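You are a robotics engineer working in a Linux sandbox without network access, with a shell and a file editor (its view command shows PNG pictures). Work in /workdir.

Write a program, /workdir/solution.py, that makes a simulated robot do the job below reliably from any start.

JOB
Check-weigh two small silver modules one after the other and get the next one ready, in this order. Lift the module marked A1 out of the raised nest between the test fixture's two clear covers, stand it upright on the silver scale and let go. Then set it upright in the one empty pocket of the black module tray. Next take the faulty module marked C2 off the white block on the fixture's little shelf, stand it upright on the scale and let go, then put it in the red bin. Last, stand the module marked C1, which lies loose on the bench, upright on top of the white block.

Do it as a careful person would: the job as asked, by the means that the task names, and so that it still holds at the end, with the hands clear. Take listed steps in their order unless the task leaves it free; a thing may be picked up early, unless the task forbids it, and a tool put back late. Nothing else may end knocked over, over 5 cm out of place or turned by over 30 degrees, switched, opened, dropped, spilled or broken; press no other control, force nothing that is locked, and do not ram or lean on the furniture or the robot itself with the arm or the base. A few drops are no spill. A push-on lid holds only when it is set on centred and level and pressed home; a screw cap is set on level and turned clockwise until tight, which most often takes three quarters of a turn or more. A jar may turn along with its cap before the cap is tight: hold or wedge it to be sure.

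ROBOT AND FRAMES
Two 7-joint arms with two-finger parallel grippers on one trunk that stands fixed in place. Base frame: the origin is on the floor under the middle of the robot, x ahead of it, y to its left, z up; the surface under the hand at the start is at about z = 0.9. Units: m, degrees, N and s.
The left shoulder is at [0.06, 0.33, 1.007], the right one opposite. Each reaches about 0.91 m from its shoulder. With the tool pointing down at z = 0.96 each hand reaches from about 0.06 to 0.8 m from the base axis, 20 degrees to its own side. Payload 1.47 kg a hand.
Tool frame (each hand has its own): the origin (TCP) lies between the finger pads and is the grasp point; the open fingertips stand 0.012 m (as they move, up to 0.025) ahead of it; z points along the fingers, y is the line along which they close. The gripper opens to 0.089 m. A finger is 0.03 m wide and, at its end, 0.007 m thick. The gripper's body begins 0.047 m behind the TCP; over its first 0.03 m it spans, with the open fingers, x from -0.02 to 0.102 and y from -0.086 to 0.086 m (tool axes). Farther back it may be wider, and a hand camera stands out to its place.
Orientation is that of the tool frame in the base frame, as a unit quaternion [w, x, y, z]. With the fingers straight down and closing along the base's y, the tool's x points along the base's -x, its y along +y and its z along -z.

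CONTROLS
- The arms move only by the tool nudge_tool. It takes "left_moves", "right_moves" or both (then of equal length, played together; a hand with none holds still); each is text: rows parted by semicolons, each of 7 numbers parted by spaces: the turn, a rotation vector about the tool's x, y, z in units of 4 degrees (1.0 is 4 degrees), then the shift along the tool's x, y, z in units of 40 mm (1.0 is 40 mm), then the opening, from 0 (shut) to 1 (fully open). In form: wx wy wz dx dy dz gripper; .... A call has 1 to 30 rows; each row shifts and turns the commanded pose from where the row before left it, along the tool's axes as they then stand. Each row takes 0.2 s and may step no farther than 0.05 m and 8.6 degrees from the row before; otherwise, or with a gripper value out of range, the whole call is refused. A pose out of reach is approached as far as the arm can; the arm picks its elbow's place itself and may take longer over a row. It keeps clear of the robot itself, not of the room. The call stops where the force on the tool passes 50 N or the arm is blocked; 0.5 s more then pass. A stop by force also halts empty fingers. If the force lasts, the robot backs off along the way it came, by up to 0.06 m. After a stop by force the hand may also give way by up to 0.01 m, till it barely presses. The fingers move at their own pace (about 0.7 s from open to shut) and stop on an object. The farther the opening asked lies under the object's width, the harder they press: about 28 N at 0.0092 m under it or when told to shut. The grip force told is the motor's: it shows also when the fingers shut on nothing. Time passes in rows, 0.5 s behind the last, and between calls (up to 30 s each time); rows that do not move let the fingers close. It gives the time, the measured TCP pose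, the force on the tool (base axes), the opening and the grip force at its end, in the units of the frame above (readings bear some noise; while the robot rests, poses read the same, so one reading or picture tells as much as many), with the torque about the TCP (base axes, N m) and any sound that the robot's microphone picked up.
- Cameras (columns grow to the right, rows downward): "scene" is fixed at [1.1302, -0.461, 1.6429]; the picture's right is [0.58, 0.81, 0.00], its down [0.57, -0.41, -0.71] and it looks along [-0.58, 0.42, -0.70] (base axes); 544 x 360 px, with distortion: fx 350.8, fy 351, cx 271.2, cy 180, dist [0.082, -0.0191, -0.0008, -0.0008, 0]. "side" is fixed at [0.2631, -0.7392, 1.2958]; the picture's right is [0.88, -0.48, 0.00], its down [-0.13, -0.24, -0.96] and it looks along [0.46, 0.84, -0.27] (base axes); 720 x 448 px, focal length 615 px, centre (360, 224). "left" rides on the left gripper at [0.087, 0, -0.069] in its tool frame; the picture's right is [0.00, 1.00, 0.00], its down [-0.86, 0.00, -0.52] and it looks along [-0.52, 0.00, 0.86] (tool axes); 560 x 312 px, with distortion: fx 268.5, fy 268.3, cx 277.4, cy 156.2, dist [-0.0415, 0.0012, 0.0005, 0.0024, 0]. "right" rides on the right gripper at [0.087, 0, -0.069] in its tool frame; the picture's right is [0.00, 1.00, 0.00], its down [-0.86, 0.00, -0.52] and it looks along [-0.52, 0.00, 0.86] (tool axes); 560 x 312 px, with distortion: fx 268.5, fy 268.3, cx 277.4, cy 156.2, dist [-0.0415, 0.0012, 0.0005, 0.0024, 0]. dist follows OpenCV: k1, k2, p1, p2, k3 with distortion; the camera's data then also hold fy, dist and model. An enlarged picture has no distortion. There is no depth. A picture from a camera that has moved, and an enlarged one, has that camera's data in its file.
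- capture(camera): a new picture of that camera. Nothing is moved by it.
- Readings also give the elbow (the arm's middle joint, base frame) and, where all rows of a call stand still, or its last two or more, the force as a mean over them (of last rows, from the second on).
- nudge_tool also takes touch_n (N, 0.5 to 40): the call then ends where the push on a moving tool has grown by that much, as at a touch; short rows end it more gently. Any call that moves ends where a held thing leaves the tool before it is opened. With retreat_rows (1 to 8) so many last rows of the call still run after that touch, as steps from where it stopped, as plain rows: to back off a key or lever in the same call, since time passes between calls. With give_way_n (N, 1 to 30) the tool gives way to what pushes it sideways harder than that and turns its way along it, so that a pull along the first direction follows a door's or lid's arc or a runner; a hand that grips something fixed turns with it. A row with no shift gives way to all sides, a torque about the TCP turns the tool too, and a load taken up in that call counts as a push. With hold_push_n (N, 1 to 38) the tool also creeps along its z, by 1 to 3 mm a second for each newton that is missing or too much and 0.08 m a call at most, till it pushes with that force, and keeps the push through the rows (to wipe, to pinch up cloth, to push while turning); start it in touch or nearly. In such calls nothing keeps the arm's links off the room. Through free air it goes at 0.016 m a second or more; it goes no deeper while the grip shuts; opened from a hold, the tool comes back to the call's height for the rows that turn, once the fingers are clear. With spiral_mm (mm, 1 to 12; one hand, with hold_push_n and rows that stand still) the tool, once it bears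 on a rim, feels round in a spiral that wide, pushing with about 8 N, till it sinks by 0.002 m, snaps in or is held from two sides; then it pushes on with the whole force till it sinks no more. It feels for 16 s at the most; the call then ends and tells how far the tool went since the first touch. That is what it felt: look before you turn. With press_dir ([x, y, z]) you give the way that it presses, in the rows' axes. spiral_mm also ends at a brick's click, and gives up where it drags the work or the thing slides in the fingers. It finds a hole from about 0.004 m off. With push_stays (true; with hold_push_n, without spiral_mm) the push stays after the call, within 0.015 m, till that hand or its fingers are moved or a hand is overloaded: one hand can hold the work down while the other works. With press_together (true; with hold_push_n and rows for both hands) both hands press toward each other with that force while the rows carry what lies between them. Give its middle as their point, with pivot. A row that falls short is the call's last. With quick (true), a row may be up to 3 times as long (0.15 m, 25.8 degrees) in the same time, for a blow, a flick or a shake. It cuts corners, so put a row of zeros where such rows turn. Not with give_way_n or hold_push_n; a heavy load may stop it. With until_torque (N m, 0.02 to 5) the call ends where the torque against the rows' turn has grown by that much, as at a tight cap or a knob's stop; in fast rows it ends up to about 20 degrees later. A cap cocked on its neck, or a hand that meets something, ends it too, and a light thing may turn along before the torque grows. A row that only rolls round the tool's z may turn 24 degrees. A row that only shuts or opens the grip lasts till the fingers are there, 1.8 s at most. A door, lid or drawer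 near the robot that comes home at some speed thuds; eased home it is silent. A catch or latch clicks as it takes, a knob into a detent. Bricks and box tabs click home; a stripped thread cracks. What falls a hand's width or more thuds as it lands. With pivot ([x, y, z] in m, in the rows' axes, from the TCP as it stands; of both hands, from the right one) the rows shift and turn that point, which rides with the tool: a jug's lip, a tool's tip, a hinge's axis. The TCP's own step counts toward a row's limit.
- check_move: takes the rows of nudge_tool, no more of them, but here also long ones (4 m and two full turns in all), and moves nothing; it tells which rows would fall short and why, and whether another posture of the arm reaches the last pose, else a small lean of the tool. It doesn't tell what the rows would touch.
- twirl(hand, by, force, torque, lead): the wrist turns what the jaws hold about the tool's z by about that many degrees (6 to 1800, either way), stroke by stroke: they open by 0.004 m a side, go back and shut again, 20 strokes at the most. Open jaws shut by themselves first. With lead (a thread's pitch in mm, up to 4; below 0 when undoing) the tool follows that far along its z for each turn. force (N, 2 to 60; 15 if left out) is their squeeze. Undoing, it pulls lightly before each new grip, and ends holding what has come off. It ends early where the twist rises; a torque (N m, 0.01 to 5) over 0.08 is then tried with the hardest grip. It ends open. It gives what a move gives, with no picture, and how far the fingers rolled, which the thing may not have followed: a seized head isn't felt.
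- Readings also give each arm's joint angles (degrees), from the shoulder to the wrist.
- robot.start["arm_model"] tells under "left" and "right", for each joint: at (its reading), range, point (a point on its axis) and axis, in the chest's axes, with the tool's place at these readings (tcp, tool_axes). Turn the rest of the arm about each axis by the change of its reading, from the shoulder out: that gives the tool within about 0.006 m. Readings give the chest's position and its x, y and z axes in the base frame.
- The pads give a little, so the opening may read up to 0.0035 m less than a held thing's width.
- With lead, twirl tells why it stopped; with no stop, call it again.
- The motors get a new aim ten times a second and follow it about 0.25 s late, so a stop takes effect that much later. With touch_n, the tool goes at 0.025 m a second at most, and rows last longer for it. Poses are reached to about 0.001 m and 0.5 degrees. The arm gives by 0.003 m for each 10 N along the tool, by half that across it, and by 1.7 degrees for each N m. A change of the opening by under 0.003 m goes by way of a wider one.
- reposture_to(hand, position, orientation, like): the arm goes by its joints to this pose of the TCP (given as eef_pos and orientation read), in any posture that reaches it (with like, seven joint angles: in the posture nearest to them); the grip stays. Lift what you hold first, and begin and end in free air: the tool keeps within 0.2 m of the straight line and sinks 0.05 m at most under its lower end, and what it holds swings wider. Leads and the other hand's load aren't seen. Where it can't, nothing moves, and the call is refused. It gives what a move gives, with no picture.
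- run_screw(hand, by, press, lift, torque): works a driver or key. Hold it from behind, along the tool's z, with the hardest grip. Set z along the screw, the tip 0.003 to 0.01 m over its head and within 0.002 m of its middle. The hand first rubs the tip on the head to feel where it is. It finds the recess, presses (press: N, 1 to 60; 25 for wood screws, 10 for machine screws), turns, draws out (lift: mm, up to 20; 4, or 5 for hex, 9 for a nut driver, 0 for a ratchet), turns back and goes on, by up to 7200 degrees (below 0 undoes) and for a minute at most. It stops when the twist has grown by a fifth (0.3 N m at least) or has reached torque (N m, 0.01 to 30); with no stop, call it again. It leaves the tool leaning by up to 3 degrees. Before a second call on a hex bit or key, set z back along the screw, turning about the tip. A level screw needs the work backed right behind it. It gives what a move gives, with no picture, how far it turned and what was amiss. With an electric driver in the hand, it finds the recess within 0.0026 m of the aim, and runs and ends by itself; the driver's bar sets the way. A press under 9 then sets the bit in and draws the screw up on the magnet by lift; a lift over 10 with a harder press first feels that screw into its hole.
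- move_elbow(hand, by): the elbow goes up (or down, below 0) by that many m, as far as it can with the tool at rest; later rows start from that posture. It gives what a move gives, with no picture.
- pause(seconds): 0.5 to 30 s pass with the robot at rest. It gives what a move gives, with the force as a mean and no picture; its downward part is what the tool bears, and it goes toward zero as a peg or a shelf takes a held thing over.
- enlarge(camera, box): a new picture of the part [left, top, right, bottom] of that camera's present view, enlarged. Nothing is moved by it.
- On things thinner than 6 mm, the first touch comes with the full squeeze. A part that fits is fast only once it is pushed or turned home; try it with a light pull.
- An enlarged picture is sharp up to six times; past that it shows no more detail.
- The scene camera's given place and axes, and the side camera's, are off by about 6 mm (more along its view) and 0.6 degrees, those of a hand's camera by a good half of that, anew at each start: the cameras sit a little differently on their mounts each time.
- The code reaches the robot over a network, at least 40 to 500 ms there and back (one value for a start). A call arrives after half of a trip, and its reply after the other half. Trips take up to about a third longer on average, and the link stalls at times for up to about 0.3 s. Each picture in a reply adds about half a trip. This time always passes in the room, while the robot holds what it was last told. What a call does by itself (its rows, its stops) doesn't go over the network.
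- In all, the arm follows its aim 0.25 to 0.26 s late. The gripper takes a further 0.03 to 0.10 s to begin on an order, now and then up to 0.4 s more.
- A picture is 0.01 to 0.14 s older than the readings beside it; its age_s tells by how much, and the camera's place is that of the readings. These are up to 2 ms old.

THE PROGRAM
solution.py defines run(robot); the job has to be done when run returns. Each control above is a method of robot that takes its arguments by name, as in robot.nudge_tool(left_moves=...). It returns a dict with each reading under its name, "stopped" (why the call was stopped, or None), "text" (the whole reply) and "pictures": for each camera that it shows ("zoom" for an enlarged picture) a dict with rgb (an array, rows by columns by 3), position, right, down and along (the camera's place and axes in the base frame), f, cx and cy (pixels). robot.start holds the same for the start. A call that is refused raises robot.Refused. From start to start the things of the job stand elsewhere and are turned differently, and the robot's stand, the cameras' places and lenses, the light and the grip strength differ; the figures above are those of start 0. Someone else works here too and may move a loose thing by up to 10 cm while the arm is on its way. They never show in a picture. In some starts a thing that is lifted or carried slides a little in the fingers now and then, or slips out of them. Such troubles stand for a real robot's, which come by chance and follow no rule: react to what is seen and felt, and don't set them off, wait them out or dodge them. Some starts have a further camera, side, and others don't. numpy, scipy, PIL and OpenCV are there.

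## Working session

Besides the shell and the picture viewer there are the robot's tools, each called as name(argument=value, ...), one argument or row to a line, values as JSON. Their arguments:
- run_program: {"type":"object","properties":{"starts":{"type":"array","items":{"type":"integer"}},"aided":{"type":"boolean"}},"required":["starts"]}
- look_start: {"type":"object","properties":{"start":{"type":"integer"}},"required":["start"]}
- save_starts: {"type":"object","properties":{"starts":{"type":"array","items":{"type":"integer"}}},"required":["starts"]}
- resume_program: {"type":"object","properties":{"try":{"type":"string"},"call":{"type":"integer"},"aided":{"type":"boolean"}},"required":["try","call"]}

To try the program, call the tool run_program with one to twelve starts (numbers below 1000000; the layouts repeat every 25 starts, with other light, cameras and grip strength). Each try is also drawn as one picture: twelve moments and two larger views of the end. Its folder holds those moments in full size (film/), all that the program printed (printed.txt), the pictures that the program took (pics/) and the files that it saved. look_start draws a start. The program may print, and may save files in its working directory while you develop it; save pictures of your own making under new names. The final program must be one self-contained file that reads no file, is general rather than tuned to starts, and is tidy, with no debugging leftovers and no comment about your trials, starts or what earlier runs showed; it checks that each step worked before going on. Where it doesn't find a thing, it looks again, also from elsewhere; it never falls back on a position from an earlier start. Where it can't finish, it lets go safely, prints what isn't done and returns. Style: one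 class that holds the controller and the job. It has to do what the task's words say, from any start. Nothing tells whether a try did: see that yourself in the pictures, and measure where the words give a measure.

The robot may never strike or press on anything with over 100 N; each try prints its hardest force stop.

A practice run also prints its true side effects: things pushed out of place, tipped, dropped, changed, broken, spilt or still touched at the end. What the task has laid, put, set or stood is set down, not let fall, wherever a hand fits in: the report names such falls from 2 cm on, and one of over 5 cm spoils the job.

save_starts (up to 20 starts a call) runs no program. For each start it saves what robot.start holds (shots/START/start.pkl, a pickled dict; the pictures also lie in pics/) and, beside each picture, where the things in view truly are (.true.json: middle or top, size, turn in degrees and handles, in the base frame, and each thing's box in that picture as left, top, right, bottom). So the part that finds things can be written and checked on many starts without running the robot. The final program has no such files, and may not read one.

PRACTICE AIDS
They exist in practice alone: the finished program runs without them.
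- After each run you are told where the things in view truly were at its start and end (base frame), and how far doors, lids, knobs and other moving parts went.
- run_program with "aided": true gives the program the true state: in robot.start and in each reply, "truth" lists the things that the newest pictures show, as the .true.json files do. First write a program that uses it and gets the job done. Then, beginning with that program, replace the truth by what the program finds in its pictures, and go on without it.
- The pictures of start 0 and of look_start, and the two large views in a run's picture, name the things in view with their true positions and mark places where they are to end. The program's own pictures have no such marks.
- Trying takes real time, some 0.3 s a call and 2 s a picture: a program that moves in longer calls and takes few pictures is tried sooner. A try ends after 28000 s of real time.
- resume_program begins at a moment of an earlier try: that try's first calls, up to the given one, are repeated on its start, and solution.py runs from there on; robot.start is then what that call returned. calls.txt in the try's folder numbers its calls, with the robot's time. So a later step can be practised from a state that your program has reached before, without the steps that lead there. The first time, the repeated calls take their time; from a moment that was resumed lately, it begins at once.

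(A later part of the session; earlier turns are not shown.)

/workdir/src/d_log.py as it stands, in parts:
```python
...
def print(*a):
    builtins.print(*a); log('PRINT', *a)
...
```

run_program(
  starts=[120,121,122,123,124],
)

```text
start 120: the program ran to its end; ended at 378 s after 245 calls; force stops 0; side effects: none; picture: runs/027_start120/film.png
truly, at the start (base frame, m): small silver module middle [0.898, -0.229, 0.96], turned 90.0 degrees; bench scale pan top [0.549, -0.05, 0.918], turned -90.0 degrees; corner tray pocket top [0.671, 0.118, 0.904], turned -90.0 degrees; small silver module middle [0.699, -0.079, 0.987], turned 90.0 degrees; red reject bin top [0.473, 0.181, 0.902], turned -103.0 degrees; small silver module middle [0.598, -0.226, 0.914], turned -98.0 degrees; white setting block middle [0.699, -0.079, 0.964], turned 90.0 degrees; bench scale tare button middle [0.445, -0.105, 0.919], slid to -0.0 (shut 0.0, open 0.002); red reject bin middle [0.473, 0.181, 0.927], turned -103.0 degrees; bench scale middle [0.531, -0.05, 0.909], turned -90.0 degrees
truly, at the end (base frame, m): small silver module middle [0.672, 0.12, 0.918], turned 90.0 degrees; bench scale pan top [0.549, -0.05, 0.918], turned -90.0 degrees; corner tray pocket top [0.671, 0.118, 0.904], turned -90.0 degrees; small silver module middle [0.475, 0.181, 0.918], turned 77.0 degrees; red reject bin top [0.473, 0.181, 0.902], turned -103.0 degrees; small silver module middle [0.701, -0.079, 0.987], turned -90.0 degrees; white setting block middle [0.699, -0.079, 0.964], turned 90.0 degrees; red reject bin middle [0.473, 0.181, 0.927], turned -103.0 degrees; bench scale tare button middle [0.445, -0.105, 0.919], slid to -0.0 (shut 0.0, open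 0.002)
truly, parts that move: bench scale tare button slides from 0 (shut) to 2 (open) mm: -0 at the start, -0 to -0 on the way, -0 at the end; right clamp lever turns from 0 (shut) to 59 (open) degrees: -0 at the start, -0 to -0 on the way, -0 at the end; insulation test cover turns from 0 (shut) to 100 (open) degrees: -0 at the start, -0 to -0 on the way, -0 at the end; right clamp bar turns from -3 (shut) to 90 (open) degrees: -1 at the start, -1 to -1 on the way, -1 at the end; programming cover turns from 0 (shut) to 100 (open) degrees: -0 at the start, -0 to -0 on the way, -0 at the end; red emergency stop slides from 0 (shut) to 8 (open) mm: 0 at the start, 0 to 0 on the way, 0 at the end; test probe slides from 0 (shut) to 12 (open) mm: -0 at the start, -0 to -0 on the way, -0 at the end; insulation test pin bed slides from 0 (shut) to 2 (open) mm: -0 at the start, -0 to -0 on the way, -0 at the end
A1 rests at the scale.
A1 rests at the tray.
C2 rests at the scale.
C2 rests at the bin.
C1 rests at the block.
A1 rests at the tray.
C2 rests at the bin.
Done: A1 and C2 are weighed, A1 is in the tray, C2 in the bin and C1 on the block.

start 121: the program ran to its end; ended at 377 s after 275 calls; force stops 0; side effects: none; picture: runs/027_start121/film.png
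truly, at the start (base frame, m): small silver module middle [0.848, -0.229, 0.96], turned 90.0 degrees; bench scale pan top [0.51, -0.05, 0.918], turned -90.0 degrees; corner tray pocket top [0.632, 0.117, 0.904], turned -90.0 degrees; small silver module middle [0.649, -0.08, 0.987], turned 90.0 degrees; red reject bin top [0.425, 0.3, 0.902], turned 140.0 degrees; small silver module middle [0.542, -0.22, 0.914], turned 90.0 degrees; white setting block middle [0.649, -0.08, 0.964], turned 90.0 degrees; red reject bin middle [0.425, 0.3, 0.927], turned 140.0 degrees; bench scale tare button middle [0.406, -0.105, 0.919], slid to -0.0 (shut 0.0, open 0.002); bench scale middle [0.492, -0.05, 0.909], turned -90.0 degrees; small silver module middle [0.632, 0.173, 0.918], turned -88.0 degrees; small silver module middle [0.632, 0.228, 0.918], turned -90.0 degrees; small silver module middle [0.632, 0.283, 0.918], turned -92.0 degrees; black module tray middle [0.662, 0.2, 0.906], turned -90.0 degrees; small silver module middle [0.692, 0.118, 0.918], turned -87.0 degrees; small silver module middle [0.692, 0.173, 0.918], turned -89.0 degrees
truly, at the end (base frame, m): small silver module middle [0.632, 0.119, 0.918], turned 90.0 degrees; bench scale pan top [0.51, -0.05, 0.918], turned -90.0 degrees; corner tray pocket top [0.632, 0.118, 0.904], turned -90.0 degrees; small silver module middle [0.428, 0.3, 0.918], turned 50.0 degrees; red reject bin top [0.425, 0.3, 0.902], turned 140.0 degrees; small silver module middle [0.649, -0.078, 0.987], turned 91.0 degrees; white setting block middle [0.649, -0.08, 0.964], turned 90.0 degrees; red reject bin middle [0.425, 0.3, 0.927], turned 140.0 degrees; small silver module middle [0.632, 0.283, 0.918], turned -92.0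 degrees; bench scale tare button middle [0.406, -0.105, 0.919], slid to -0.0 (shut 0.0, open 0.002)
truly, parts that move: bench scale tare button slides from 0 (shut) to 2 (open) mm: -0 at the start, -0 to -0 on the way, -0 at the end; insulation test cover turns from 0 (shut) to 100 (open) degrees: -0 at the start, -0 to -0 on the way, -0 at the end; right clamp lever turns from 0 (shut) to 59 (open) degrees: -0 at the start, -0 to -0 on the way, -0 at the end; right clamp bar turns from -3 (shut) to 90 (open) degrees: -1 at the start, -1 to -1 on the way, -1 at the end; programming cover turns from 0 (shut) to 100 (open) degrees: -0 at the start, -0 to -0 on the way, -0 at the end; test probe slides from 0 (shut) to 12 (open) mm: -0 at the start, -0 to -0 on the way, -0 at the end; red emergency stop slides from 0 (shut) to 8 (open) mm: 0 at the start, 0 to 0 on the way, 0 at the end; white reset key slides from 0 (shut) to 4 (open) mm: -0 at the start, -0 to -0 on the way, -0 at the end
A1 rests at the scale.
A1 rests at the tray.
C2 rests at the scale.
The module slipped out of the fingers.
The module slipped out of the fingers.
C2 rests at the bin.
C1 rests at the block.
A1 rests at the tray.
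C2 rests at the bin.
Done: A1 and C2 are weighed, A1 is in the tray, C2 in the bin and C1 on the block.

start 122: the program ran to its end; ended at 644 s after 434 calls; force stops 0; side effects: none; picture: runs/027_start122/film.png
truly, at the start (base frame, m): small silver module middle [0.898, -0.179, 0.96], turned 90.0 degrees; bench scale pan top [0.554, 0.0, 0.918], turned -90.0 degrees; corner tray pocket top [0.676, 0.167, 0.904], turned -90.0 degrees; small silver module middle [0.699, -0.03, 0.987], turned 90.0 degrees; red reject bin top [0.458, 0.45, 0.902], turned 39.0 degrees; small silver module middle [0.605, -0.17, 0.914], turned -13.0 degrees; white setting block middle [0.699, -0.03, 0.964], turned 90.0 degrees; bench scale tare button middle [0.45, -0.055, 0.919], slid to -0.0 (shut 0.0, open 0.002); bench scale middle [0.536, 0.0, 0.909], turned -90.0 degrees; red reject bin middle [0.458, 0.45, 0.927], turned 39.0 degrees
truly, at the end (base frame, m): small silver module middle [0.677, 0.168, 0.918], turned 90.0 degrees; bench scale pan top [0.554, 0.0, 0.918], turned -90.0 degrees; corner tray pocket top [0.676, 0.167, 0.904], turned -90.0 degrees; small silver module middle [0.46, 0.451, 0.918], turned 129.0 degrees; red reject bin top [0.458, 0.45, 0.902], turned 39.0 degrees; small silver module middle [0.7, -0.028, 0.987], turned -90.0 degrees; white setting block middle [0.699, -0.03, 0.964], turned 90.0 degrees; red reject bin middle [0.458, 0.45, 0.927], turned 39.0 degrees; small silver module middle [0.676, 0.332, 0.918], turned -92.0 degrees
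truly, parts that move: bench scale tare button slides from 0 (shut) to 2 (open) mm: -0 at the start, -0 to -0 on the way, -0 at the end; insulation test cover turns from 0 (shut) to 100 (open) degrees: -0 at the start, -0 to -0 on the way, -0 at the end; right clamp lever turns from 0 (shut) to 59 (open) degrees: -0 at the start, -0 to -0 on the way, -0 at the end; programming cover turns from 0 (shut) to 100 (open) degrees: -0 at the start, -0 to -0 on the way, -0 at the end; right clamp bar turns from -3 (shut) to 90 (open) degrees: -1 at the start, -1 to -1 on the way, -1 at the end; red emergency stop slides from 0 (shut) to 8 (open) mm: 0 at the start, 0 to 0 on the way, 0 at the end; test probe slides from 0 (shut) to 12 (open) mm: -0 at the start, -0 to -0 on the way, -0 at the end; left clamp lever turns from 0 (shut) to 59 (open) degrees: -0 at the start, -0 to -0 on the way, -0 at the end
A1 rests at the scale.
A1 rests at the tray.
C2 rests at the scale.
C2 rests at the bin.
The module slipped out of the fingers.
The module slipped out of the fingers.
The module slipped out of the fingers.
C1 rests at the block.
A1 rests at the tray.
C2 rests at the bin.
Done: A1 and C2 are weighed, A1 is in the tray, C2 in the bin and C1 on the block.

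start 123: the program ran to its end; ended at 330 s after 218 calls; force stops 0; side effects: none; picture: runs/027_start123/film.png
truly, at the start (base frame, m): small silver module middle [0.848, -0.229, 0.96], turned 90.0 degrees; bench scale pan top [0.54, -0.05, 0.919], turned -90.0 degrees; corner tray pocket top [0.662, 0.117, 0.904], turned -90.0 degrees; small silver module middle [0.649, -0.08, 0.987], turned 90.0 degrees; red reject bin top [0.441, 0.278, 0.902], turned 145.0 degrees; small silver module middle [0.572, -0.22, 0.914], turned 90.0 degrees; white setting block middle [0.649, -0.08, 0.964], turned 90.0 degrees; red reject bin middle [0.441, 0.278, 0.927], turned 145.0 degrees; bench scale tare button middle [0.436, -0.105, 0.919], slid to -0.0 (shut 0.0, open 0.002); bench scale middle [0.522, -0.05, 0.91], turned -90.0 degrees; small silver module middle [0.662, 0.173, 0.918], turned -88.0 degrees; small silver module middle [0.662, 0.228, 0.918], turned -90.0 degrees; small silver module middle [0.662, 0.283, 0.918], turned -92.0 degrees; black module tray middle [0.692, 0.2, 0.906], turned -90.0 degrees; small silver module middle [0.722, 0.118, 0.918], turned -87.0 degrees; small silver module middle [0.722, 0.173, 0.918], turned -89.0 degrees
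truly, at the end (base frame, m): small silver module middle [0.662, 0.116, 0.918], turned 90.0 degrees; bench scale pan top [0.54, -0.05, 0.919], turned -90.0 degrees; corner tray pocket top [0.662, 0.117, 0.904], turned -90.0 degrees; small silver module middle [0.442, 0.277, 0.918], turned 55.0 degrees; red reject bin top [0.441, 0.278, 0.902], turned 145.0 degrees; small silver module middle [0.651, -0.08, 0.987], turned 91.0 degrees; white setting block middle [0.649, -0.08, 0.964], turned 90.0 degrees; red reject bin middle [0.441, 0.278, 0.927], turned 145.0 degrees; bench scale tare button middle [0.436, -0.105, 0.919], slid to -0.0 (shut 0.0, open 0.002)
truly, parts that move: bench scale tare button slides from 0 (shut) to 2 (open) mm: -0 at the start, -0 to -0 on the way, -0 at the end; insulation test cover turns from 0 (shut) to 100 (open) degrees: -0 at the start, -0 to -0 on the way, -0 at the end; right clamp lever turns from 0 (shut) to 59 (open) degrees: -0 at the start, -0 to -0 on the way, -0 at the end; right clamp bar turns from -3 (shut) to 90 (open) degrees: -1 at the start, -1 to -1 on the way, -1 at the end; programming cover turns from 0 (shut) to 100 (open) degrees: -0 at the start, -0 to -0 on the way, -0 at the end; test probe slides from 0 (shut) to 12 (open) mm: -0 at the start, -0 to -0 on the way, -0 at the end; red emergency stop slides from 0 (shut) to 8 (open) mm: 0 at the start, 0 to 0 on the way, 0 at the end; white reset key slides from 0 (shut) to 4 (open) mm: -0 at the start, -0 to -0 on the way, -0 at the end
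A1 rests at the scale.
A1 rests at the tray.
C2 rests at the scale.
C2 rests at the bin.
C1 rests at the block.
A1 rests at the tray.
C2 rests at the bin.
Done: A1 and C2 are weighed, A1 is in the tray, C2 in the bin and C1 on the block.

start 124: the program ran to its end; ended at 345 s after 251 calls; force stops 0; side effects: none; picture: runs/027_start124/film.png
truly, at the start (base frame, m): small silver module middle [0.848, -0.229, 0.96], turned 90.0 degrees; bench scale pan top [0.496, -0.05, 0.918], turned -90.0 degrees; corner tray pocket top [0.618, 0.118, 0.904], turned -90.0 degrees; small silver module middle [0.649, -0.079, 0.987], turned 90.0 degrees; red reject bin top [0.418, 0.248, 0.902], turned -94.0 degrees; small silver module middle [0.565, -0.214, 0.914], turned 95.0 degrees; white setting block middle [0.649, -0.079, 0.964], turned 90.0 degrees; red reject bin middle [0.418, 0.248, 0.927], turned -94.0 degrees; bench scale tare button middle [0.392, -0.105, 0.919], slid to -0.0 (shut 0.0, open 0.002); bench scale middle [0.478, -0.05, 0.909], turned -90.0 degrees
truly, at the end (base frame, m): small silver module middle [0.619, 0.119, 0.918], turned 90.0 degrees; bench scale pan top [0.496, -0.05, 0.918], turned -90.0 degrees; corner tray pocket top [0.618, 0.118, 0.904], turned -90.0 degrees; small silver module middle [0.419, 0.247, 0.918], turned 86.0 degrees; red reject bin top [0.418, 0.248, 0.902], turned -94.0 degrees; small silver module middle [0.649, -0.078, 0.987], turned 90.0 degrees; white setting block middle [0.649, -0.079, 0.964], turned 90.0 degrees; red reject bin middle [0.418, 0.248, 0.927], turned -94.0 degrees; small silver module middle [0.618, 0.283, 0.918], turned -92.0 degrees; bench scale tare button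 middle [0.392, -0.105, 0.919], slid to -0.0 (shut 0.0, open 0.002); small silver module middle [0.618, 0.228, 0.918], turned -90.0 degrees; green circuit board middle [0.634, 0.581, 0.91], turned 93.0 degrees; small white cube middle [0.69, -0.428, 0.909], turned 94.0 degrees
truly, parts that move: bench scale tare button slides from 0 (shut) to 2 (open) mm: -0 at the start, -0 to -0 on the way, -0 at the end; insulation test cover turns from 0 (shut) to 100 (open) degrees: -0 at the start, -0 to -0 on the way, -0 at the end; right clamp lever turns from 0 (shut) to 59 (open) degrees: -0 at the start, -0 to -0 on the way, -0 at the end; right clamp bar turns from -3 (shut) to 90 (open) degrees: -1 at the start, -1 to -1 on the way, -1 at the end; programming cover turns from 0 (shut) to 100 (open) degrees: -0 at the start, -0 to -0 on the way, -0 at the end; test probe slides from 0 (shut) to 12 (open) mm: -0 at the start, -0 to -0 on the way, -0 at the end; red emergency stop slides from 0 (shut) to 8 (open) mm: 0 at the start, 0 to 0 on the way, 0 at the end; white reset key slides from 0 (shut) to 4 (open) mm: -0 at the start, -0 to -0 on the way, -0 at the end
A1 rests at the scale.
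The module slipped out of the fingers.
A1 rests at the tray.
C2 rests at the scale.
C2 rests at the bin.
C1 rests at the block.
A1 rests at the tray.
C2 rests at the bin.
Done: A1 and C2 are weighed, A1 is in the tray, C2 in the bin and C1 on the block.
```

```bash
cd /workdir && cmp solution.py sol_v2.py && echo same
```

```text
same
```

run_program(
  starts=[134,135,136,137,138],
)

```text
start 134: the program ran to its end; ended at 355 s after 236 calls; force stops 0; side effects: none; picture: runs/028_start134/film.png
truly, at the start (base frame, m): small silver module middle [0.848, -0.229, 0.96], turned 90.0 degrees; bench scale pan top [0.507, -0.05, 0.918], turned -90.0 degrees; corner tray pocket top [0.629, 0.118, 0.904], turned -90.0 degrees; small silver module middle [0.649, -0.079, 0.987], turned 90.0 degrees; red reject bin top [0.45, 0.289, 0.902], turned -96.0 degrees; small silver module middle [0.563, -0.226, 0.914], turned -61.0 degrees; white setting block middle [0.649, -0.079, 0.964], turned 90.0 degrees; bench scale tare button middle [0.403, -0.105, 0.919], slid to -0.0 (shut 0.0, open 0.002); bench scale middle [0.489, -0.05, 0.909], turned -90.0 degrees; red reject bin middle [0.45, 0.289, 0.927], turned -96.0 degrees
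truly, at the end (base frame, m): small silver module middle [0.629, 0.117, 0.918], turned 91.0 degrees; bench scale pan top [0.507, -0.05, 0.918], turned -90.0 degrees; corner tray pocket top [0.629, 0.118, 0.904], turned -90.0 degrees; small silver module middle [0.449, 0.29, 0.918], turned 84.0 degrees; red reject bin top [0.45, 0.289, 0.902], turned -96.0 degrees; small silver module middle [0.651, -0.078, 0.987], turned -90.0 degrees; white setting block middle [0.649, -0.079, 0.964], turned 90.0 degrees; red reject bin middle [0.45, 0.289, 0.927], turned -96.0 degrees; small silver module middle [0.629, 0.283, 0.918], turned -92.0 degrees; bench scale tare button middle [0.403, -0.105, 0.919], slid to -0.0 (shut 0.0, open 0.002); small silver module middle [0.629, 0.228, 0.918], turned -90.0 degrees
truly, parts that move: bench scale tare button slides from 0 (shut) to 2 (open) mm: -0 at the start, -0 to -0 on the way, -0 at the end; insulation test cover turns from 0 (shut) to 100 (open) degrees: -0 at the start, -0 to -0 on the way, -0 at the end; right clamp lever turns from 0 (shut) to 59 (open) degrees: -0 at the start, -0 to -0 on the way, -0 at the end; right clamp bar turns from -3 (shut) to 90 (open) degrees: -1 at the start, -1 to -1 on the way, -1 at the end; programming cover turns from 0 (shut) to 100 (open) degrees: -0 at the start, -0 to -0 on the way, -0 at the end; test probe slides from 0 (shut) to 12 (open) mm: -0 at the start, -0 to -0 on the way, -0 at the end; red emergency stop slides from 0 (shut) to 8 (open) mm: 0 at the start, 0 to 0 on the way, 0 at the end; white reset key slides from 0 (shut) to 4 (open) mm: -0 at the start, -0 to -0 on the way, -0 at the end
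A1 rests at the scale.
A1 rests at the tray.
C2 rests at the scale.
C2 rests at the bin.
C1 rests at the block.
A1 rests at the tray.
C2 rests at the bin.
Done: A1 and C2 are weighed, A1 is in the tray, C2 in the bin and C1 on the block.

start 135: the program ran to its end; ended at 400 s after 230 calls; force stops 0; side effects: none; picture: runs/028_start135/film.png
truly, at the start (base frame, m): small silver module middle [0.898, -0.279, 0.96], turned 90.0 degrees; bench scale pan top [0.549, -0.1, 0.918], turned -90.0 degrees; corner tray pocket top [0.671, 0.067, 0.904], turned -90.0 degrees; small silver module middle [0.699, -0.13, 0.987], turned 90.0 degrees; red reject bin top [0.416, 0.188, 0.902], turned 39.0 degrees; small silver module middle [0.572, -0.26, 0.914], turned -14.0 degrees; white setting block middle [0.699, -0.13, 0.964], turned 90.0 degrees; red reject bin middle [0.416, 0.188, 0.927], turned 39.0 degrees; bench scale tare button middle [0.445, -0.155, 0.919], slid to -0.0 (shut 0.0, open 0.002); bench scale middle [0.531, -0.1, 0.909], turned -90.0 degrees
truly, at the end (base frame, m): small silver module middle [0.672, 0.069, 0.918], turned 89.0 degrees; bench scale pan top [0.549, -0.1, 0.918], turned -90.0 degrees; corner tray pocket top [0.671, 0.068, 0.904], turned -90.0 degrees; small silver module middle [0.416, 0.187, 0.918], turned 130.0 degrees; red reject bin top [0.416, 0.188, 0.902], turned 39.0 degrees; small silver module middle [0.699, -0.128, 0.987], turned -90.0 degrees; white setting block middle [0.699, -0.13, 0.964], turned 90.0 degrees; red reject bin middle [0.416, 0.188, 0.927], turned 39.0 degrees; bench scale tare button middle [0.445, -0.155, 0.919], slid to -0.0 (shut 0.0, open 0.002)
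truly, parts that move: bench scale tare button slides from 0 (shut) to 2 (open) mm: -0 at the start, -0 to -0 on the way, -0 at the end; right clamp lever turns from 0 (shut) to 59 (open) degrees: -0 at the start, -0 to -0 on the way, -0 at the end; right clamp bar turns from -3 (shut) to 90 (open) degrees: -1 at the start, -1 to -1 on the way, -1 at the end; insulation test cover turns from 0 (shut) to 100 (open) degrees: -0 at the start, -0 to -0 on the way, -0 at the end; red emergency stop slides from 0 (shut) to 8 (open) mm: 0 at the start, 0 to 0 on the way, 0 at the end; white reset key slides from 0 (shut) to 4 (open) mm: -0 at the start, -0 to -0 on the way, -0 at the end; programming cover turns from 0 (shut) to 100 (open) degrees: -0 at the start, -0 to -0 on the way, -0 at the end; test probe slides from 0 (shut) to 12 (open) mm: -0 at the start, -0 to -0 on the way, -0 at the end
A1 rests at the scale.
A1 rests at the tray.
C2 rests at the scale.
C2 rests at the bin.
C1 rests at the block.
A1 rests at the tray.
C2 rests at the bin.
Done: A1 and C2 are weighed, A1 is in the tray, C2 in the bin and C1 on the block.

start 136: the program ran to its end; ended at 289 s after 221 calls; force stops 0; side effects: none; picture: runs/028_start136/film.png
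truly, at the start (base frame, m): small silver module middle [0.848, -0.329, 0.96], turned 90.0 degrees; bench scale pan top [0.513, -0.15, 0.918], turned -90.0 degrees; corner tray pocket top [0.635, 0.018, 0.904], turned -90.0 degrees; small silver module middle [0.649, -0.179, 0.987], turned 90.0 degrees; red reject bin top [0.463, 0.305, 0.902], turned 164.0 degrees; small silver module middle [0.545, -0.32, 0.914], turned 90.0 degrees; white setting block middle [0.649, -0.179, 0.964], turned 90.0 degrees; bench scale tare button middle [0.409, -0.205, 0.919], slid to -0.0 (shut 0.0, open 0.002); bench scale middle [0.495, -0.15, 0.909], turned -90.0 degrees; red reject bin middle [0.463, 0.305, 0.927], turned 164.0 degrees; small silver module middle [0.635, 0.073, 0.918], turned -88.0 degrees; small silver module middle [0.635, 0.128, 0.918], turned -90.0 degrees; small silver module middle [0.635, 0.183, 0.918], turned -92.0 degrees; black module tray middle [0.665, 0.1, 0.906], turned -90.0 degrees; small silver module middle [0.695, 0.073, 0.918], turned -89.0 degrees; small silver module middle [0.695, 0.018, 0.918], turned -87.0 degrees
truly, at the end (base frame, m): small silver module middle [0.636, 0.017, 0.918], turned 90.0 degrees; bench scale pan top [0.513, -0.15, 0.918], turned -90.0 degrees; corner tray pocket top [0.635, 0.018, 0.904], turned -90.0 degrees; small silver module middle [0.465, 0.305, 0.918], turned 74.0 degrees; red reject bin top [0.463, 0.305, 0.902], turned 164.0 degrees; small silver module middle [0.649, -0.179, 0.987], turned 90.0 degrees; white setting block middle [0.649, -0.179, 0.964], turned 90.0 degrees; red reject bin middle [0.463, 0.305, 0.927], turned 164.0 degrees; bench scale tare button middle [0.409, -0.205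, 0.919], slid to -0.0 (shut 0.0, open 0.002); bench scale middle [0.495, -0.15, 0.909], turned -90.0 degrees; green circuit board middle [0.651, 0.481, 0.91], turned 93.0 degrees; green circuit board middle [0.651, 0.555, 0.91], turned 94.0 degrees
truly, parts that move: bench scale tare button slides from 0 (shut) to 2 (open) mm: -0 at the start, -0 to -0 on the way, -0 at the end; right clamp lever turns from 0 (shut) to 59 (open) degrees: -0 at the start, -0 to -0 on the way, -0 at the end; right clamp bar turns from -3 (shut) to 90 (open) degrees: -1 at the start, -1 to -1 on the way, -1 at the end; insulation test cover turns from 0 (shut) to 100 (open) degrees: -0 at the start, -0 to -0 on the way, -0 at the end; red emergency stop slides from 0 (shut) to 8 (open) mm: 0 at the start, 0 to 0 on the way, 0 at the end; yellow insulation key slides from 0 (shut) to 4 (open) mm: -0 at the start, -0 to -0 on the way, -0 at the end; white reset key slides from 0 (shut) to 4 (open) mm: -0 at the start, -0 to -0 on the way, -0 at the end; blue program key slides from 0 (shut) to 4 (open) mm: -0 at the start, -0 to -0 on the way, -0 at the end
A1 rests at the scale.
A1 rests at the tray.
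C2 rests at the scale.
C2 rests at the bin.
C1 rests at the block.
A1 rests at the tray.
C2 rests at the bin.
Done: A1 and C2 are weighed, A1 is in the tray, C2 in the bin and C1 on the block.

start 137: the program ran to its end; ended at 433 s after 301 calls; force stops 0; side effects: none; picture: runs/028_start137/film.png
truly, at the start (base frame, m): small silver module middle [0.848, -0.229, 0.96], turned 90.0 degrees; bench scale pan top [0.5, -0.05, 0.918], turned -90.0 degrees; corner tray pocket top [0.622, 0.118, 0.904], turned -90.0 degrees; small silver module middle [0.649, -0.079, 0.987], turned 90.0 degrees; red reject bin top [0.369, 0.159, 0.902], turned 82.0 degrees; small silver module middle [0.55, -0.206, 0.914], turned 111.0 degrees; white setting block middle [0.649, -0.079, 0.964], turned 90.0 degrees; red reject bin middle [0.369, 0.159, 0.927], turned 82.0 degrees; bench scale tare button middle [0.396, -0.105, 0.919], slid to -0.0 (shut 0.0, open 0.002); bench scale middle [0.482, -0.05, 0.909], turned -90.0 degrees
truly, at the end (base frame, m): small silver module middle [0.622, 0.119, 0.918], turned 90.0 degrees; bench scale pan top [0.5, -0.05, 0.918], turned -90.0 degrees; corner tray pocket top [0.622, 0.118, 0.904], turned -90.0 degrees; small silver module middle [0.369, 0.16, 0.918], turned -98.0 degrees; red reject bin top [0.369, 0.159, 0.902], turned 82.0 degrees; small silver module middle [0.649, -0.079, 0.987], turned 91.0 degrees; white setting block middle [0.649, -0.079, 0.964], turned 90.0 degrees; red reject bin middle [0.369, 0.159, 0.927], turned 82.0 degrees; small silver module middle [0.622, 0.283, 0.918], turned -92.0 degrees; bench scale tare button middle [0.396, -0.105, 0.919], slid to -0.0 (shut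 0.0, open 0.002); small silver module middle [0.622, 0.228, 0.918], turned -90.0 degrees; green circuit board middle [0.638, 0.581, 0.91], turned 93.0 degrees
truly, parts that move: bench scale tare button slides from 0 (shut) to 2 (open) mm: -0 at the start, -0 to -0 on the way, -0 at the end; insulation test cover turns from 0 (shut) to 100 (open) degrees: -0 at the start, -0 to -0 on the way, -0 at the end; right clamp lever turns from 0 (shut) to 59 (open) degrees: -0 at the start, -0 to -0 on the way, -0 at the end; right clamp bar turns from -3 (shut) to 90 (open) degrees: -1 at the start, -1 to -1 on the way, -1 at the end; programming cover turns from 0 (shut) to 100 (open) degrees: -0 at the start, -0 to -0 on the way, -0 at the end; test probe slides from 0 (shut) to 12 (open) mm: -0 at the start, -0 to -0 on the way, -0 at the end; red emergency stop slides from 0 (shut) to 8 (open) mm: 0 at the start, 0 to 0 on the way, 0 at the end; white reset key slides from 0 (shut) to 4 (open) mm: -0 at the start, -0 to -0 on the way, -0 at the end
The module slipped out of the fingers.
The module slipped out of the fingers.
A1 rests at the scale.
A1 rests at the tray.
The module slipped out of the fingers.
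C2 rests at the scale.
The module slipped out of the fingers.
C2 rests at the bin.
C1 rests at the block.
A1 rests at the tray.
C2 rests at the bin.
Done: A1 and C2 are weighed, A1 is in the tray, C2 in the bin and C1 on the block.

start 138: the program ran to its end; ended at 460 s after 340 calls; force stops 0; side effects: none; picture: runs/028_start138/film.png
truly, at the start (base frame, m): small silver module middle [0.848, -0.279, 0.96], turned 90.0 degrees; bench scale pan top [0.524, -0.1, 0.918], turned -90.0 degrees; corner tray pocket top [0.646, 0.068, 0.904], turned -90.0 degrees; small silver module middle [0.649, -0.129, 0.987], turned 90.0 degrees; red reject bin top [0.414, 0.304, 0.902], turned -180.0 degrees; small silver module middle [0.581, -0.279, 0.915], turned 42.0 degrees; white setting block middle [0.649, -0.129, 0.964], turned 90.0 degrees; bench scale tare button middle [0.42, -0.155, 0.919], slid to -0.0 (shut 0.0, open 0.002); bench scale middle [0.506, -0.1, 0.909], turned -90.0 degrees; red reject bin middle [0.414, 0.304, 0.927], turned -180.0 degrees
truly, at the end (base frame, m): small silver module middle [0.646, 0.069, 0.918], turned 90.0 degrees; bench scale pan top [0.524, -0.1, 0.918], turned -90.0 degrees; corner tray pocket top [0.646, 0.068, 0.904], turned -90.0 degrees; small silver module middle [0.415, 0.304, 0.918], turned -89.0 degrees; red reject bin top [0.414, 0.304, 0.902], turned -180.0 degrees; small silver module middle [0.648, -0.129, 0.987], turned 92.0 degrees; white setting block middle [0.649, -0.129, 0.964], turned 90.0 degrees; red reject bin middle [0.414, 0.304, 0.927], turned -180.0 degrees; bench scale tare button middle [0.42, -0.155, 0.919], slid to -0.0 (shut 0.0, open 0.002); green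 circuit board middle [0.662, 0.531, 0.91], turned 93.0 degrees
truly, parts that move: bench scale tare button slides from 0 (shut) to 2 (open) mm: -0 at the start, -0 to -0 on the way, -0 at the end; right clamp lever turns from 0 (shut) to 59 (open) degrees: -0 at the start, -0 to -0 on the way, -0 at the end; insulation test cover turns from 0 (shut) to 100 (open) degrees: -0 at the start, -0 to -0 on the way, -0 at the end; right clamp bar turns from -3 (shut) to 90 (open) degrees: -1 at the start, -1 to -1 on the way, -1 at the end; test probe slides from 0 (shut) to 12 (open) mm: -0 at the start, -0 to -0 on the way, -0 at the end; red emergency stop slides from 0 (shut) to 8 (open) mm: 0 at the start, 0 to 0 on the way, 0 at the end; white reset key slides from 0 (shut) to 4 (open) mm: -0 at the start, -0 to -0 on the way, -0 at the end; yellow insulation key slides from 0 (shut) to 4 (open) mm: -0 at the start, -0 to -0 on the way, -0 at the end
A1 rests at the scale.
A1 rests at the tray.
C2 rests at the scale.
The module slipped out of the fingers.
The module slipped out of the fingers.
C2 rests at the bin.
The module slipped out of the fingers.
C1 rests at the block.
A1 rests at the tray.
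C2 rests at the bin.
Done: A1 and C2 are weighed, A1 is in the tray, C2 in the bin and C1 on the block.
```

```bash
cd /workdir && cmp solution.py sol_v2.py && echo same && wc -l solution.py && python3 -c "import ast;ast.parse(open('solution.py').read());print('ok')" && ls
```

```text
same
1267 solution.py
ok
__pycache__
cal.py
calall.py
d21
dev
ds.py
e1.py
e2.py
e3.py
e4.py
ed.py
f1.pkl
f2.pkl
fitmod.py
lg.sh
mk.sh
mont.py
o1.txt
o2.txt
ortho.py
pics
pm.py
runs
sc.py
shots
sol_v1.py
sol_v2.py
solution.py
src
src_011
src_015
src_017
src_019
src_023
start0
summ.py
t1.py
t10.py
t11.py
t12.py
t13.py
t14.py
t15.py
t16.py
t17.py
t18.py
t19.py
t2.py
t20.py
t21.py
t22.py
t3.py
t30.py
t31.py
t32.py
t4.py
t5.py
t6.py
t7.py
t8.py
t9.py
v
vq.py
vt.py
```

run_program(
  starts=[125,126,127,128,129],
)

```text
start 125: the program ran to its end; ended at 406 s after 268 calls; force stops 0; side effects: none; picture: runs/029_start125/film.png
truly, at the start (base frame, m): small silver module middle [0.898, -0.229, 0.96], turned 90.0 degrees; bench scale pan top [0.588, -0.05, 0.919], turned -90.0 degrees; corner tray pocket top [0.71, 0.118, 0.904], turned -90.0 degrees; small silver module middle [0.699, -0.079, 0.987], turned 90.0 degrees; red reject bin top [0.422, 0.347, 0.902], turned -91.0 degrees; small silver module middle [0.634, -0.23, 0.915], turned 82.0 degrees; white setting block middle [0.699, -0.079, 0.964], turned 90.0 degrees; red reject bin middle [0.422, 0.347, 0.927], turned -91.0 degrees; bench scale tare button middle [0.484, -0.105, 0.919], slid to -0.0 (shut 0.0, open 0.002); bench scale middle [0.57, -0.05, 0.91], turned -90.0 degrees
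truly, at the end (base frame, m): small silver module middle [0.711, 0.118, 0.918], turned 90.0 degrees; bench scale pan top [0.588, -0.05, 0.919], turned -90.0 degrees; corner tray pocket top [0.71, 0.118, 0.904], turned -90.0 degrees; small silver module middle [0.423, 0.348, 0.918], turned 179.0 degrees; red reject bin top [0.422, 0.347, 0.902], turned -91.0 degrees; small silver module middle [0.699, -0.079, 0.987], turned 90.0 degrees; white setting block middle [0.699, -0.079, 0.964], turned 90.0 degrees; red reject bin middle [0.422, 0.347, 0.927], turned -91.0 degrees
truly, parts that move: bench scale tare button slides from 0 (shut) to 2 (open) mm: -0 at the start, -0 to -0 on the way, -0 at the end; right clamp lever turns from 0 (shut) to 59 (open) degrees: -0 at the start, -0 to -0 on the way, -0 at the end; insulation test cover turns from 0 (shut) to 100 (open) degrees: -0 at the start, -0 to -0 on the way, -0 at the end; right clamp bar turns from -3 (shut) to 90 (open) degrees: -1 at the start, -1 to -1 on the way, -1 at the end; programming cover turns from 0 (shut) to 100 (open) degrees: -0 at the start, -0 to -0 on the way, -0 at the end; red emergency stop slides from 0 (shut) to 8 (open) mm: 0 at the start, 0 to 0 on the way, 0 at the end; white reset key slides from 0 (shut) to 4 (open) mm: -0 at the start, -0 to -0 on the way, -0 at the end; test probe slides from 0 (shut) to 12 (open) mm: -0 at the start, -0 to -0 on the way, -0 at the end
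A1 rests at the scale.
A1 rests at the tray.
The module slipped out of the fingers.
C2 rests at the scale.
C2 rests at the bin.
C1 rests at the block.
A1 rests at the tray.
C2 rests at the bin.
Done: A1 and C2 are weighed, A1 is in the tray, C2 in the bin and C1 on the block.

start 126: the program ran to its end; ended at 736 s after 398 calls; force stops 0; side effects: none; picture: runs/029_start126/film.png
truly, at the start (base frame, m): small silver module middle [0.898, -0.279, 0.96], turned 90.0 degrees; bench scale pan top [0.564, -0.1, 0.918], turned -90.0 degrees; corner tray pocket top [0.686, 0.068, 0.904], turned -90.0 degrees; small silver module middle [0.699, -0.129, 0.987], turned 90.0 degrees; red reject bin top [0.436, 0.215, 0.902], turned 86.0 degrees; small silver module middle [0.596, -0.27, 0.914], turned 90.0 degrees; white setting block middle [0.699, -0.129, 0.964], turned 90.0 degrees; bench scale tare button middle [0.46, -0.155, 0.919], slid to -0.0 (shut 0.0, open 0.002); red reject bin middle [0.436, 0.215, 0.927], turned 86.0 degrees; bench scale middle [0.546, -0.1, 0.909], turned -90.0 degrees; small silver module middle [0.686, 0.123, 0.918], turned -88.0 degrees
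truly, at the end (base frame, m): small silver module middle [0.686, 0.068, 0.918], turned -90.0 degrees; bench scale pan top [0.564, -0.1, 0.918], turned -90.0 degrees; corner tray pocket top [0.686, 0.068, 0.904], turned -90.0 degrees; small silver module middle [0.438, 0.216, 0.918], turned 86.0 degrees; red reject bin top [0.436, 0.215, 0.902], turned 86.0 degrees; small silver module middle [0.699, -0.13, 0.987], turned 90.0 degrees; white setting block middle [0.699, -0.129, 0.964], turned 90.0 degrees; red reject bin middle [0.436, 0.215, 0.927], turned 86.0 degrees; bench scale tare button middle [0.46, -0.155, 0.919], slid to -0.0 (shut 0.0, open 0.002)
truly, parts that move: bench scale tare button slides from 0 (shut) to 2 (open) mm: -0 at the start, -0 to -0 on the way, -0 at the end; right clamp lever turns from 0 (shut) to 59 (open) degrees: -0 at the start, -0 to -0 on the way, -0 at the end; right clamp bar turns from -3 (shut) to 90 (open) degrees: -1 at the start, -1 to -1 on the way, -1 at the end; insulation test cover turns from 0 (shut) to 100 (open) degrees: -0 at the start, -0 to -0 on the way, -0 at the end; red emergency stop slides from 0 (shut) to 8 (open) mm: 0 at the start, 0 to 0 on the way, 0 at the end; white reset key slides from 0 (shut) to 4 (open) mm: -0 at the start, -0 to -0 on the way, -0 at the end; programming cover turns from 0 (shut) to 100 (open) degrees: -0 at the start, -0 to -0 on the way, -0 at the end; test probe slides from 0 (shut) to 12 (open) mm: -0 at the start, -0 to -0 on the way, -0 at the end
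The module slipped out of the fingers.
The module slipped out of the fingers.
A1 rests at the scale.
A1 rests at the tray.
C2 rests at the scale.
C2 rests at the bin.
C1 rests at the block.
A1 rests at the tray.
C2 rests at the bin.
Done: A1 and C2 are weighed, A1 is in the tray, C2 in the bin and C1 on the block.

start 127: the program ran to its end; ended at 334 s after 233 calls; force stops 0; side effects: none; picture: runs/029_start127/film.png
truly, at the start (base frame, m): small silver module middle [0.848, -0.279, 0.96], turned 90.0 degrees; bench scale pan top [0.528, -0.1, 0.918], turned -90.0 degrees; corner tray pocket top [0.65, 0.068, 0.904], turned -90.0 degrees; small silver module middle [0.649, -0.129, 0.987], turned 90.0 degrees; red reject bin top [0.436, 0.179, 0.902], turned 104.0 degrees; small silver module middle [0.576, -0.284, 0.914], turned -64.0 degrees; white setting block middle [0.649, -0.129, 0.964], turned 90.0 degrees; bench scale tare button middle [0.424, -0.155, 0.919], slid to -0.0 (shut 0.0, open 0.002); bench scale middle [0.51, -0.1, 0.909], turned -90.0 degrees; red reject bin middle [0.436, 0.179, 0.927], turned 104.0 degrees
truly, at the end (base frame, m): small silver module middle [0.652, 0.068, 0.918], turned 91.0 degrees; bench scale pan top [0.528, -0.1, 0.918], turned -90.0 degrees; corner tray pocket top [0.65, 0.068, 0.904], turned -90.0 degrees; small silver module middle [0.437, 0.177, 0.918], turned 104.0 degrees; red reject bin top [0.436, 0.179, 0.902], turned 104.0 degrees; small silver module middle [0.649, -0.128, 0.987], turned -89.0 degrees; white setting block middle [0.649, -0.129, 0.964], turned 90.0 degrees; red reject bin middle [0.436, 0.179, 0.927], turned 104.0 degrees; bench scale tare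 button middle [0.424, -0.155, 0.919], slid to -0.0 (shut 0.0, open 0.002)
truly, parts that move: bench scale tare button slides from 0 (shut) to 2 (open) mm: -0 at the start, -0 to -0 on the way, -0 at the end; right clamp lever turns from 0 (shut) to 59 (open) degrees: -0 at the start, -0 to -0 on the way, -0 at the end; insulation test cover turns from 0 (shut) to 100 (open) degrees: -0 at the start, -0 to -0 on the way, -0 at the end; right clamp bar turns from -3 (shut) to 90 (open) degrees: -1 at the start, -1 to -1 on the way, -1 at the end; test probe slides from 0 (shut) to 12 (open) mm: -0 at the start, -0 to -0 on the way, -0 at the end; red emergency stop slides from 0 (shut) to 8 (open) mm: 0 at the start, 0 to 0 on the way, 0 at the end; white reset key slides from 0 (shut) to 4 (open) mm: -0 at the start, -0 to -0 on the way, -0 at the end; yellow insulation key slides from 0 (shut) to 4 (open) mm: -0 at the start, -0 to -0 on the way, -0 at the end
A1 rests at the scale.
A1 rests at the tray.
C2 rests at the scale.
C2 rests at the bin.
C1 rests at the block.
A1 rests at the tray.
C2 rests at the bin.
Done: A1 and C2 are weighed, A1 is in the tray, C2 in the bin and C1 on the block.

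start 128: the program ran to its end; ended at 349 s after 231 calls; force stops 0; side effects: none; picture: runs/029_start128/film.png
truly, at the start (base frame, m): small silver module middle [0.848, -0.229, 0.96], turned 90.0 degrees; bench scale pan top [0.504, -0.05, 0.918], turned -90.0 degrees; corner tray pocket top [0.626, 0.118, 0.904], turned -90.0 degrees; small silver module middle [0.649, -0.079, 0.987], turned 90.0 degrees; red reject bin top [0.403, 0.14, 0.902], turned 86.0 degrees; small silver module middle [0.577, -0.201, 0.914], turned 43.0 degrees; white setting block middle [0.649, -0.079, 0.964], turned 90.0 degrees; bench scale tare button middle [0.4, -0.105, 0.919], slid to -0.0 (shut 0.0, open 0.002); bench scale middle [0.486, -0.05, 0.909], turned -90.0 degrees; red reject bin middle [0.403, 0.14, 0.927], turned 86.0 degrees
truly, at the end (base frame, m): small silver module middle [0.627, 0.117, 0.918], turned 90.0 degrees; bench scale pan top [0.504, -0.05, 0.918], turned -90.0 degrees; corner tray pocket top [0.626, 0.118, 0.904], turned -90.0 degrees; small silver module middle [0.403, 0.139, 0.918], turned 87.0 degrees; red reject bin top [0.403, 0.14, 0.902], turned 86.0 degrees; small silver module middle [0.65, -0.08, 0.987], turned 91.0 degrees; white setting block middle [0.649, -0.079, 0.964], turned 90.0 degrees; red reject bin middle [0.403, 0.14, 0.927], turned 86.0 degrees; small silver module middle [0.626, 0.283, 0.918], turned -92.0 degrees; bench scale tare button middle [0.4, -0.105, 0.919], slid to -0.0 (shut 0.0, open 0.002); small silver module middle [0.626, 0.228, 0.918], turned -90.0 degrees
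truly, parts that move: bench scale tare button slides from 0 (shut) to 2 (open) mm: -0 at the start, -0 to -0 on the way, -0 at the end; insulation test cover turns from 0 (shut) to 100 (open) degrees: -0 at the start, -0 to -0 on the way, -0 at the end; right clamp lever turns from 0 (shut) to 59 (open) degrees: -0 at the start, -0 to -0 on the way, -0 at the end; right clamp bar turns from -3 (shut) to 90 (open) degrees: -1 at the start, -1 to -1 on the way, -1 at the end; programming cover turns from 0 (shut) to 100 (open) degrees: -0 at the start, -0 to -0 on the way, -0 at the end; test probe slides from 0 (shut) to 12 (open) mm: -0 at the start, -0 to -0 on the way, -0 at the end; red emergency stop slides from 0 (shut) to 8 (open) mm: 0 at the start, 0 to 0 on the way, 0 at the end; white reset key slides from 0 (shut) to 4 (open) mm: -0 at the start, -0 to -0 on the way, -0 at the end
A1 rests at the scale.
A1 rests at the tray.
C2 rests at the scale.
C2 rests at the bin.
C1 rests at the block.
A1 rests at the tray.
C2 rests at the bin.
Done: A1 and C2 are weighed, A1 is in the tray, C2 in the bin and C1 on the block.

start 129: the program ran to its end; ended at 309 s after 225 calls; force stops 0; side effects: none; picture: runs/029_start129/film.png
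truly, at the start (base frame, m): small silver module middle [0.848, -0.279, 0.96], turned 90.0 degrees; bench scale pan top [0.523, -0.1, 0.918], turned -90.0 degrees; corner tray pocket top [0.645, 0.068, 0.904], turned -90.0 degrees; small silver module middle [0.649, -0.129, 0.987], turned 90.0 degrees; red reject bin top [0.434, 0.315, 0.902], turned 22.0 degrees; small silver module middle [0.555, -0.27, 0.914], turned 90.0 degrees; white setting block middle [0.649, -0.129, 0.964], turned 90.0 degrees; bench scale tare button middle [0.419, -0.155, 0.919], slid to -0.0 (shut 0.0, open 0.002); red reject bin middle [0.434, 0.315, 0.927], turned 22.0 degrees; bench scale middle [0.505, -0.1, 0.909], turned -90.0 degrees; small silver module middle [0.645, 0.123, 0.918], turned -88.0 degrees; small silver module middle [0.645, 0.178, 0.918], turned -90.0 degrees; small silver module middle [0.645, 0.233, 0.918], turned -92.0 degrees; black module tray middle [0.675, 0.15, 0.906], turned -90.0 degrees; small silver module middle [0.705, 0.068, 0.918], turned -87.0 degrees; small silver module middle [0.705, 0.123, 0.918], turned -89.0 degrees
truly, at the end (base frame, m): small silver module middle [0.645, 0.067, 0.918], turned 90.0 degrees; bench scale pan top [0.523, -0.1, 0.918], turned -90.0 degrees; corner tray pocket top [0.645, 0.068, 0.904], turned -90.0 degrees; small silver module middle [0.435, 0.315, 0.918], turned 112.0 degrees; red reject bin top [0.434, 0.315, 0.902], turned 22.0 degrees; small silver module middle [0.65, -0.128, 0.987], turned 91.0 degrees; white setting block middle [0.649, -0.129, 0.964], turned 90.0 degrees; red reject bin middle [0.434, 0.315, 0.927], turned 22.0 degrees; bench scale tare button middle [0.419, -0.155, 0.919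], slid to -0.0 (shut 0.0, open 0.002); green circuit board middle [0.661, 0.531, 0.91], turned 93.0 degrees
truly, parts that move: bench scale tare button slides from 0 (shut) to 2 (open) mm: -0 at the start, -0 to -0 on the way, -0 at the end; right clamp lever turns from 0 (shut) to 59 (open) degrees: -0 at the start, -0 to -0 on the way, -0 at the end; insulation test cover turns from 0 (shut) to 100 (open) degrees: -0 at the start, -0 to -0 on the way, -0 at the end; right clamp bar turns from -3 (shut) to 90 (open) degrees: -1 at the start, -1 to -1 on the way, -1 at the end; test probe slides from 0 (shut) to 12 (open) mm: -0 at the start, -0 to -0 on the way, -0 at the end; red emergency stop slides from 0 (shut) to 8 (open) mm: 0 at the start, 0 to 0 on the way, 0 at the end; white reset key slides from 0 (shut) to 4 (open) mm: -0 at the start, -0 to -0 on the way, -0 at the end; yellow insulation key slides from 0 (shut) to 4 (open) mm: -0 at the start, -0 to -0 on the way, -0 at the end
A1 rests at the scale.
A1 rests at the tray.
C2 rests at the scale.
C2 rests at the bin.
C1 rests at the block.
A1 rests at the tray.
C2 rests at the bin.
Done: A1 and C2 are weighed, A1 is in the tray, C2 in the bin and C1 on the block.
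```

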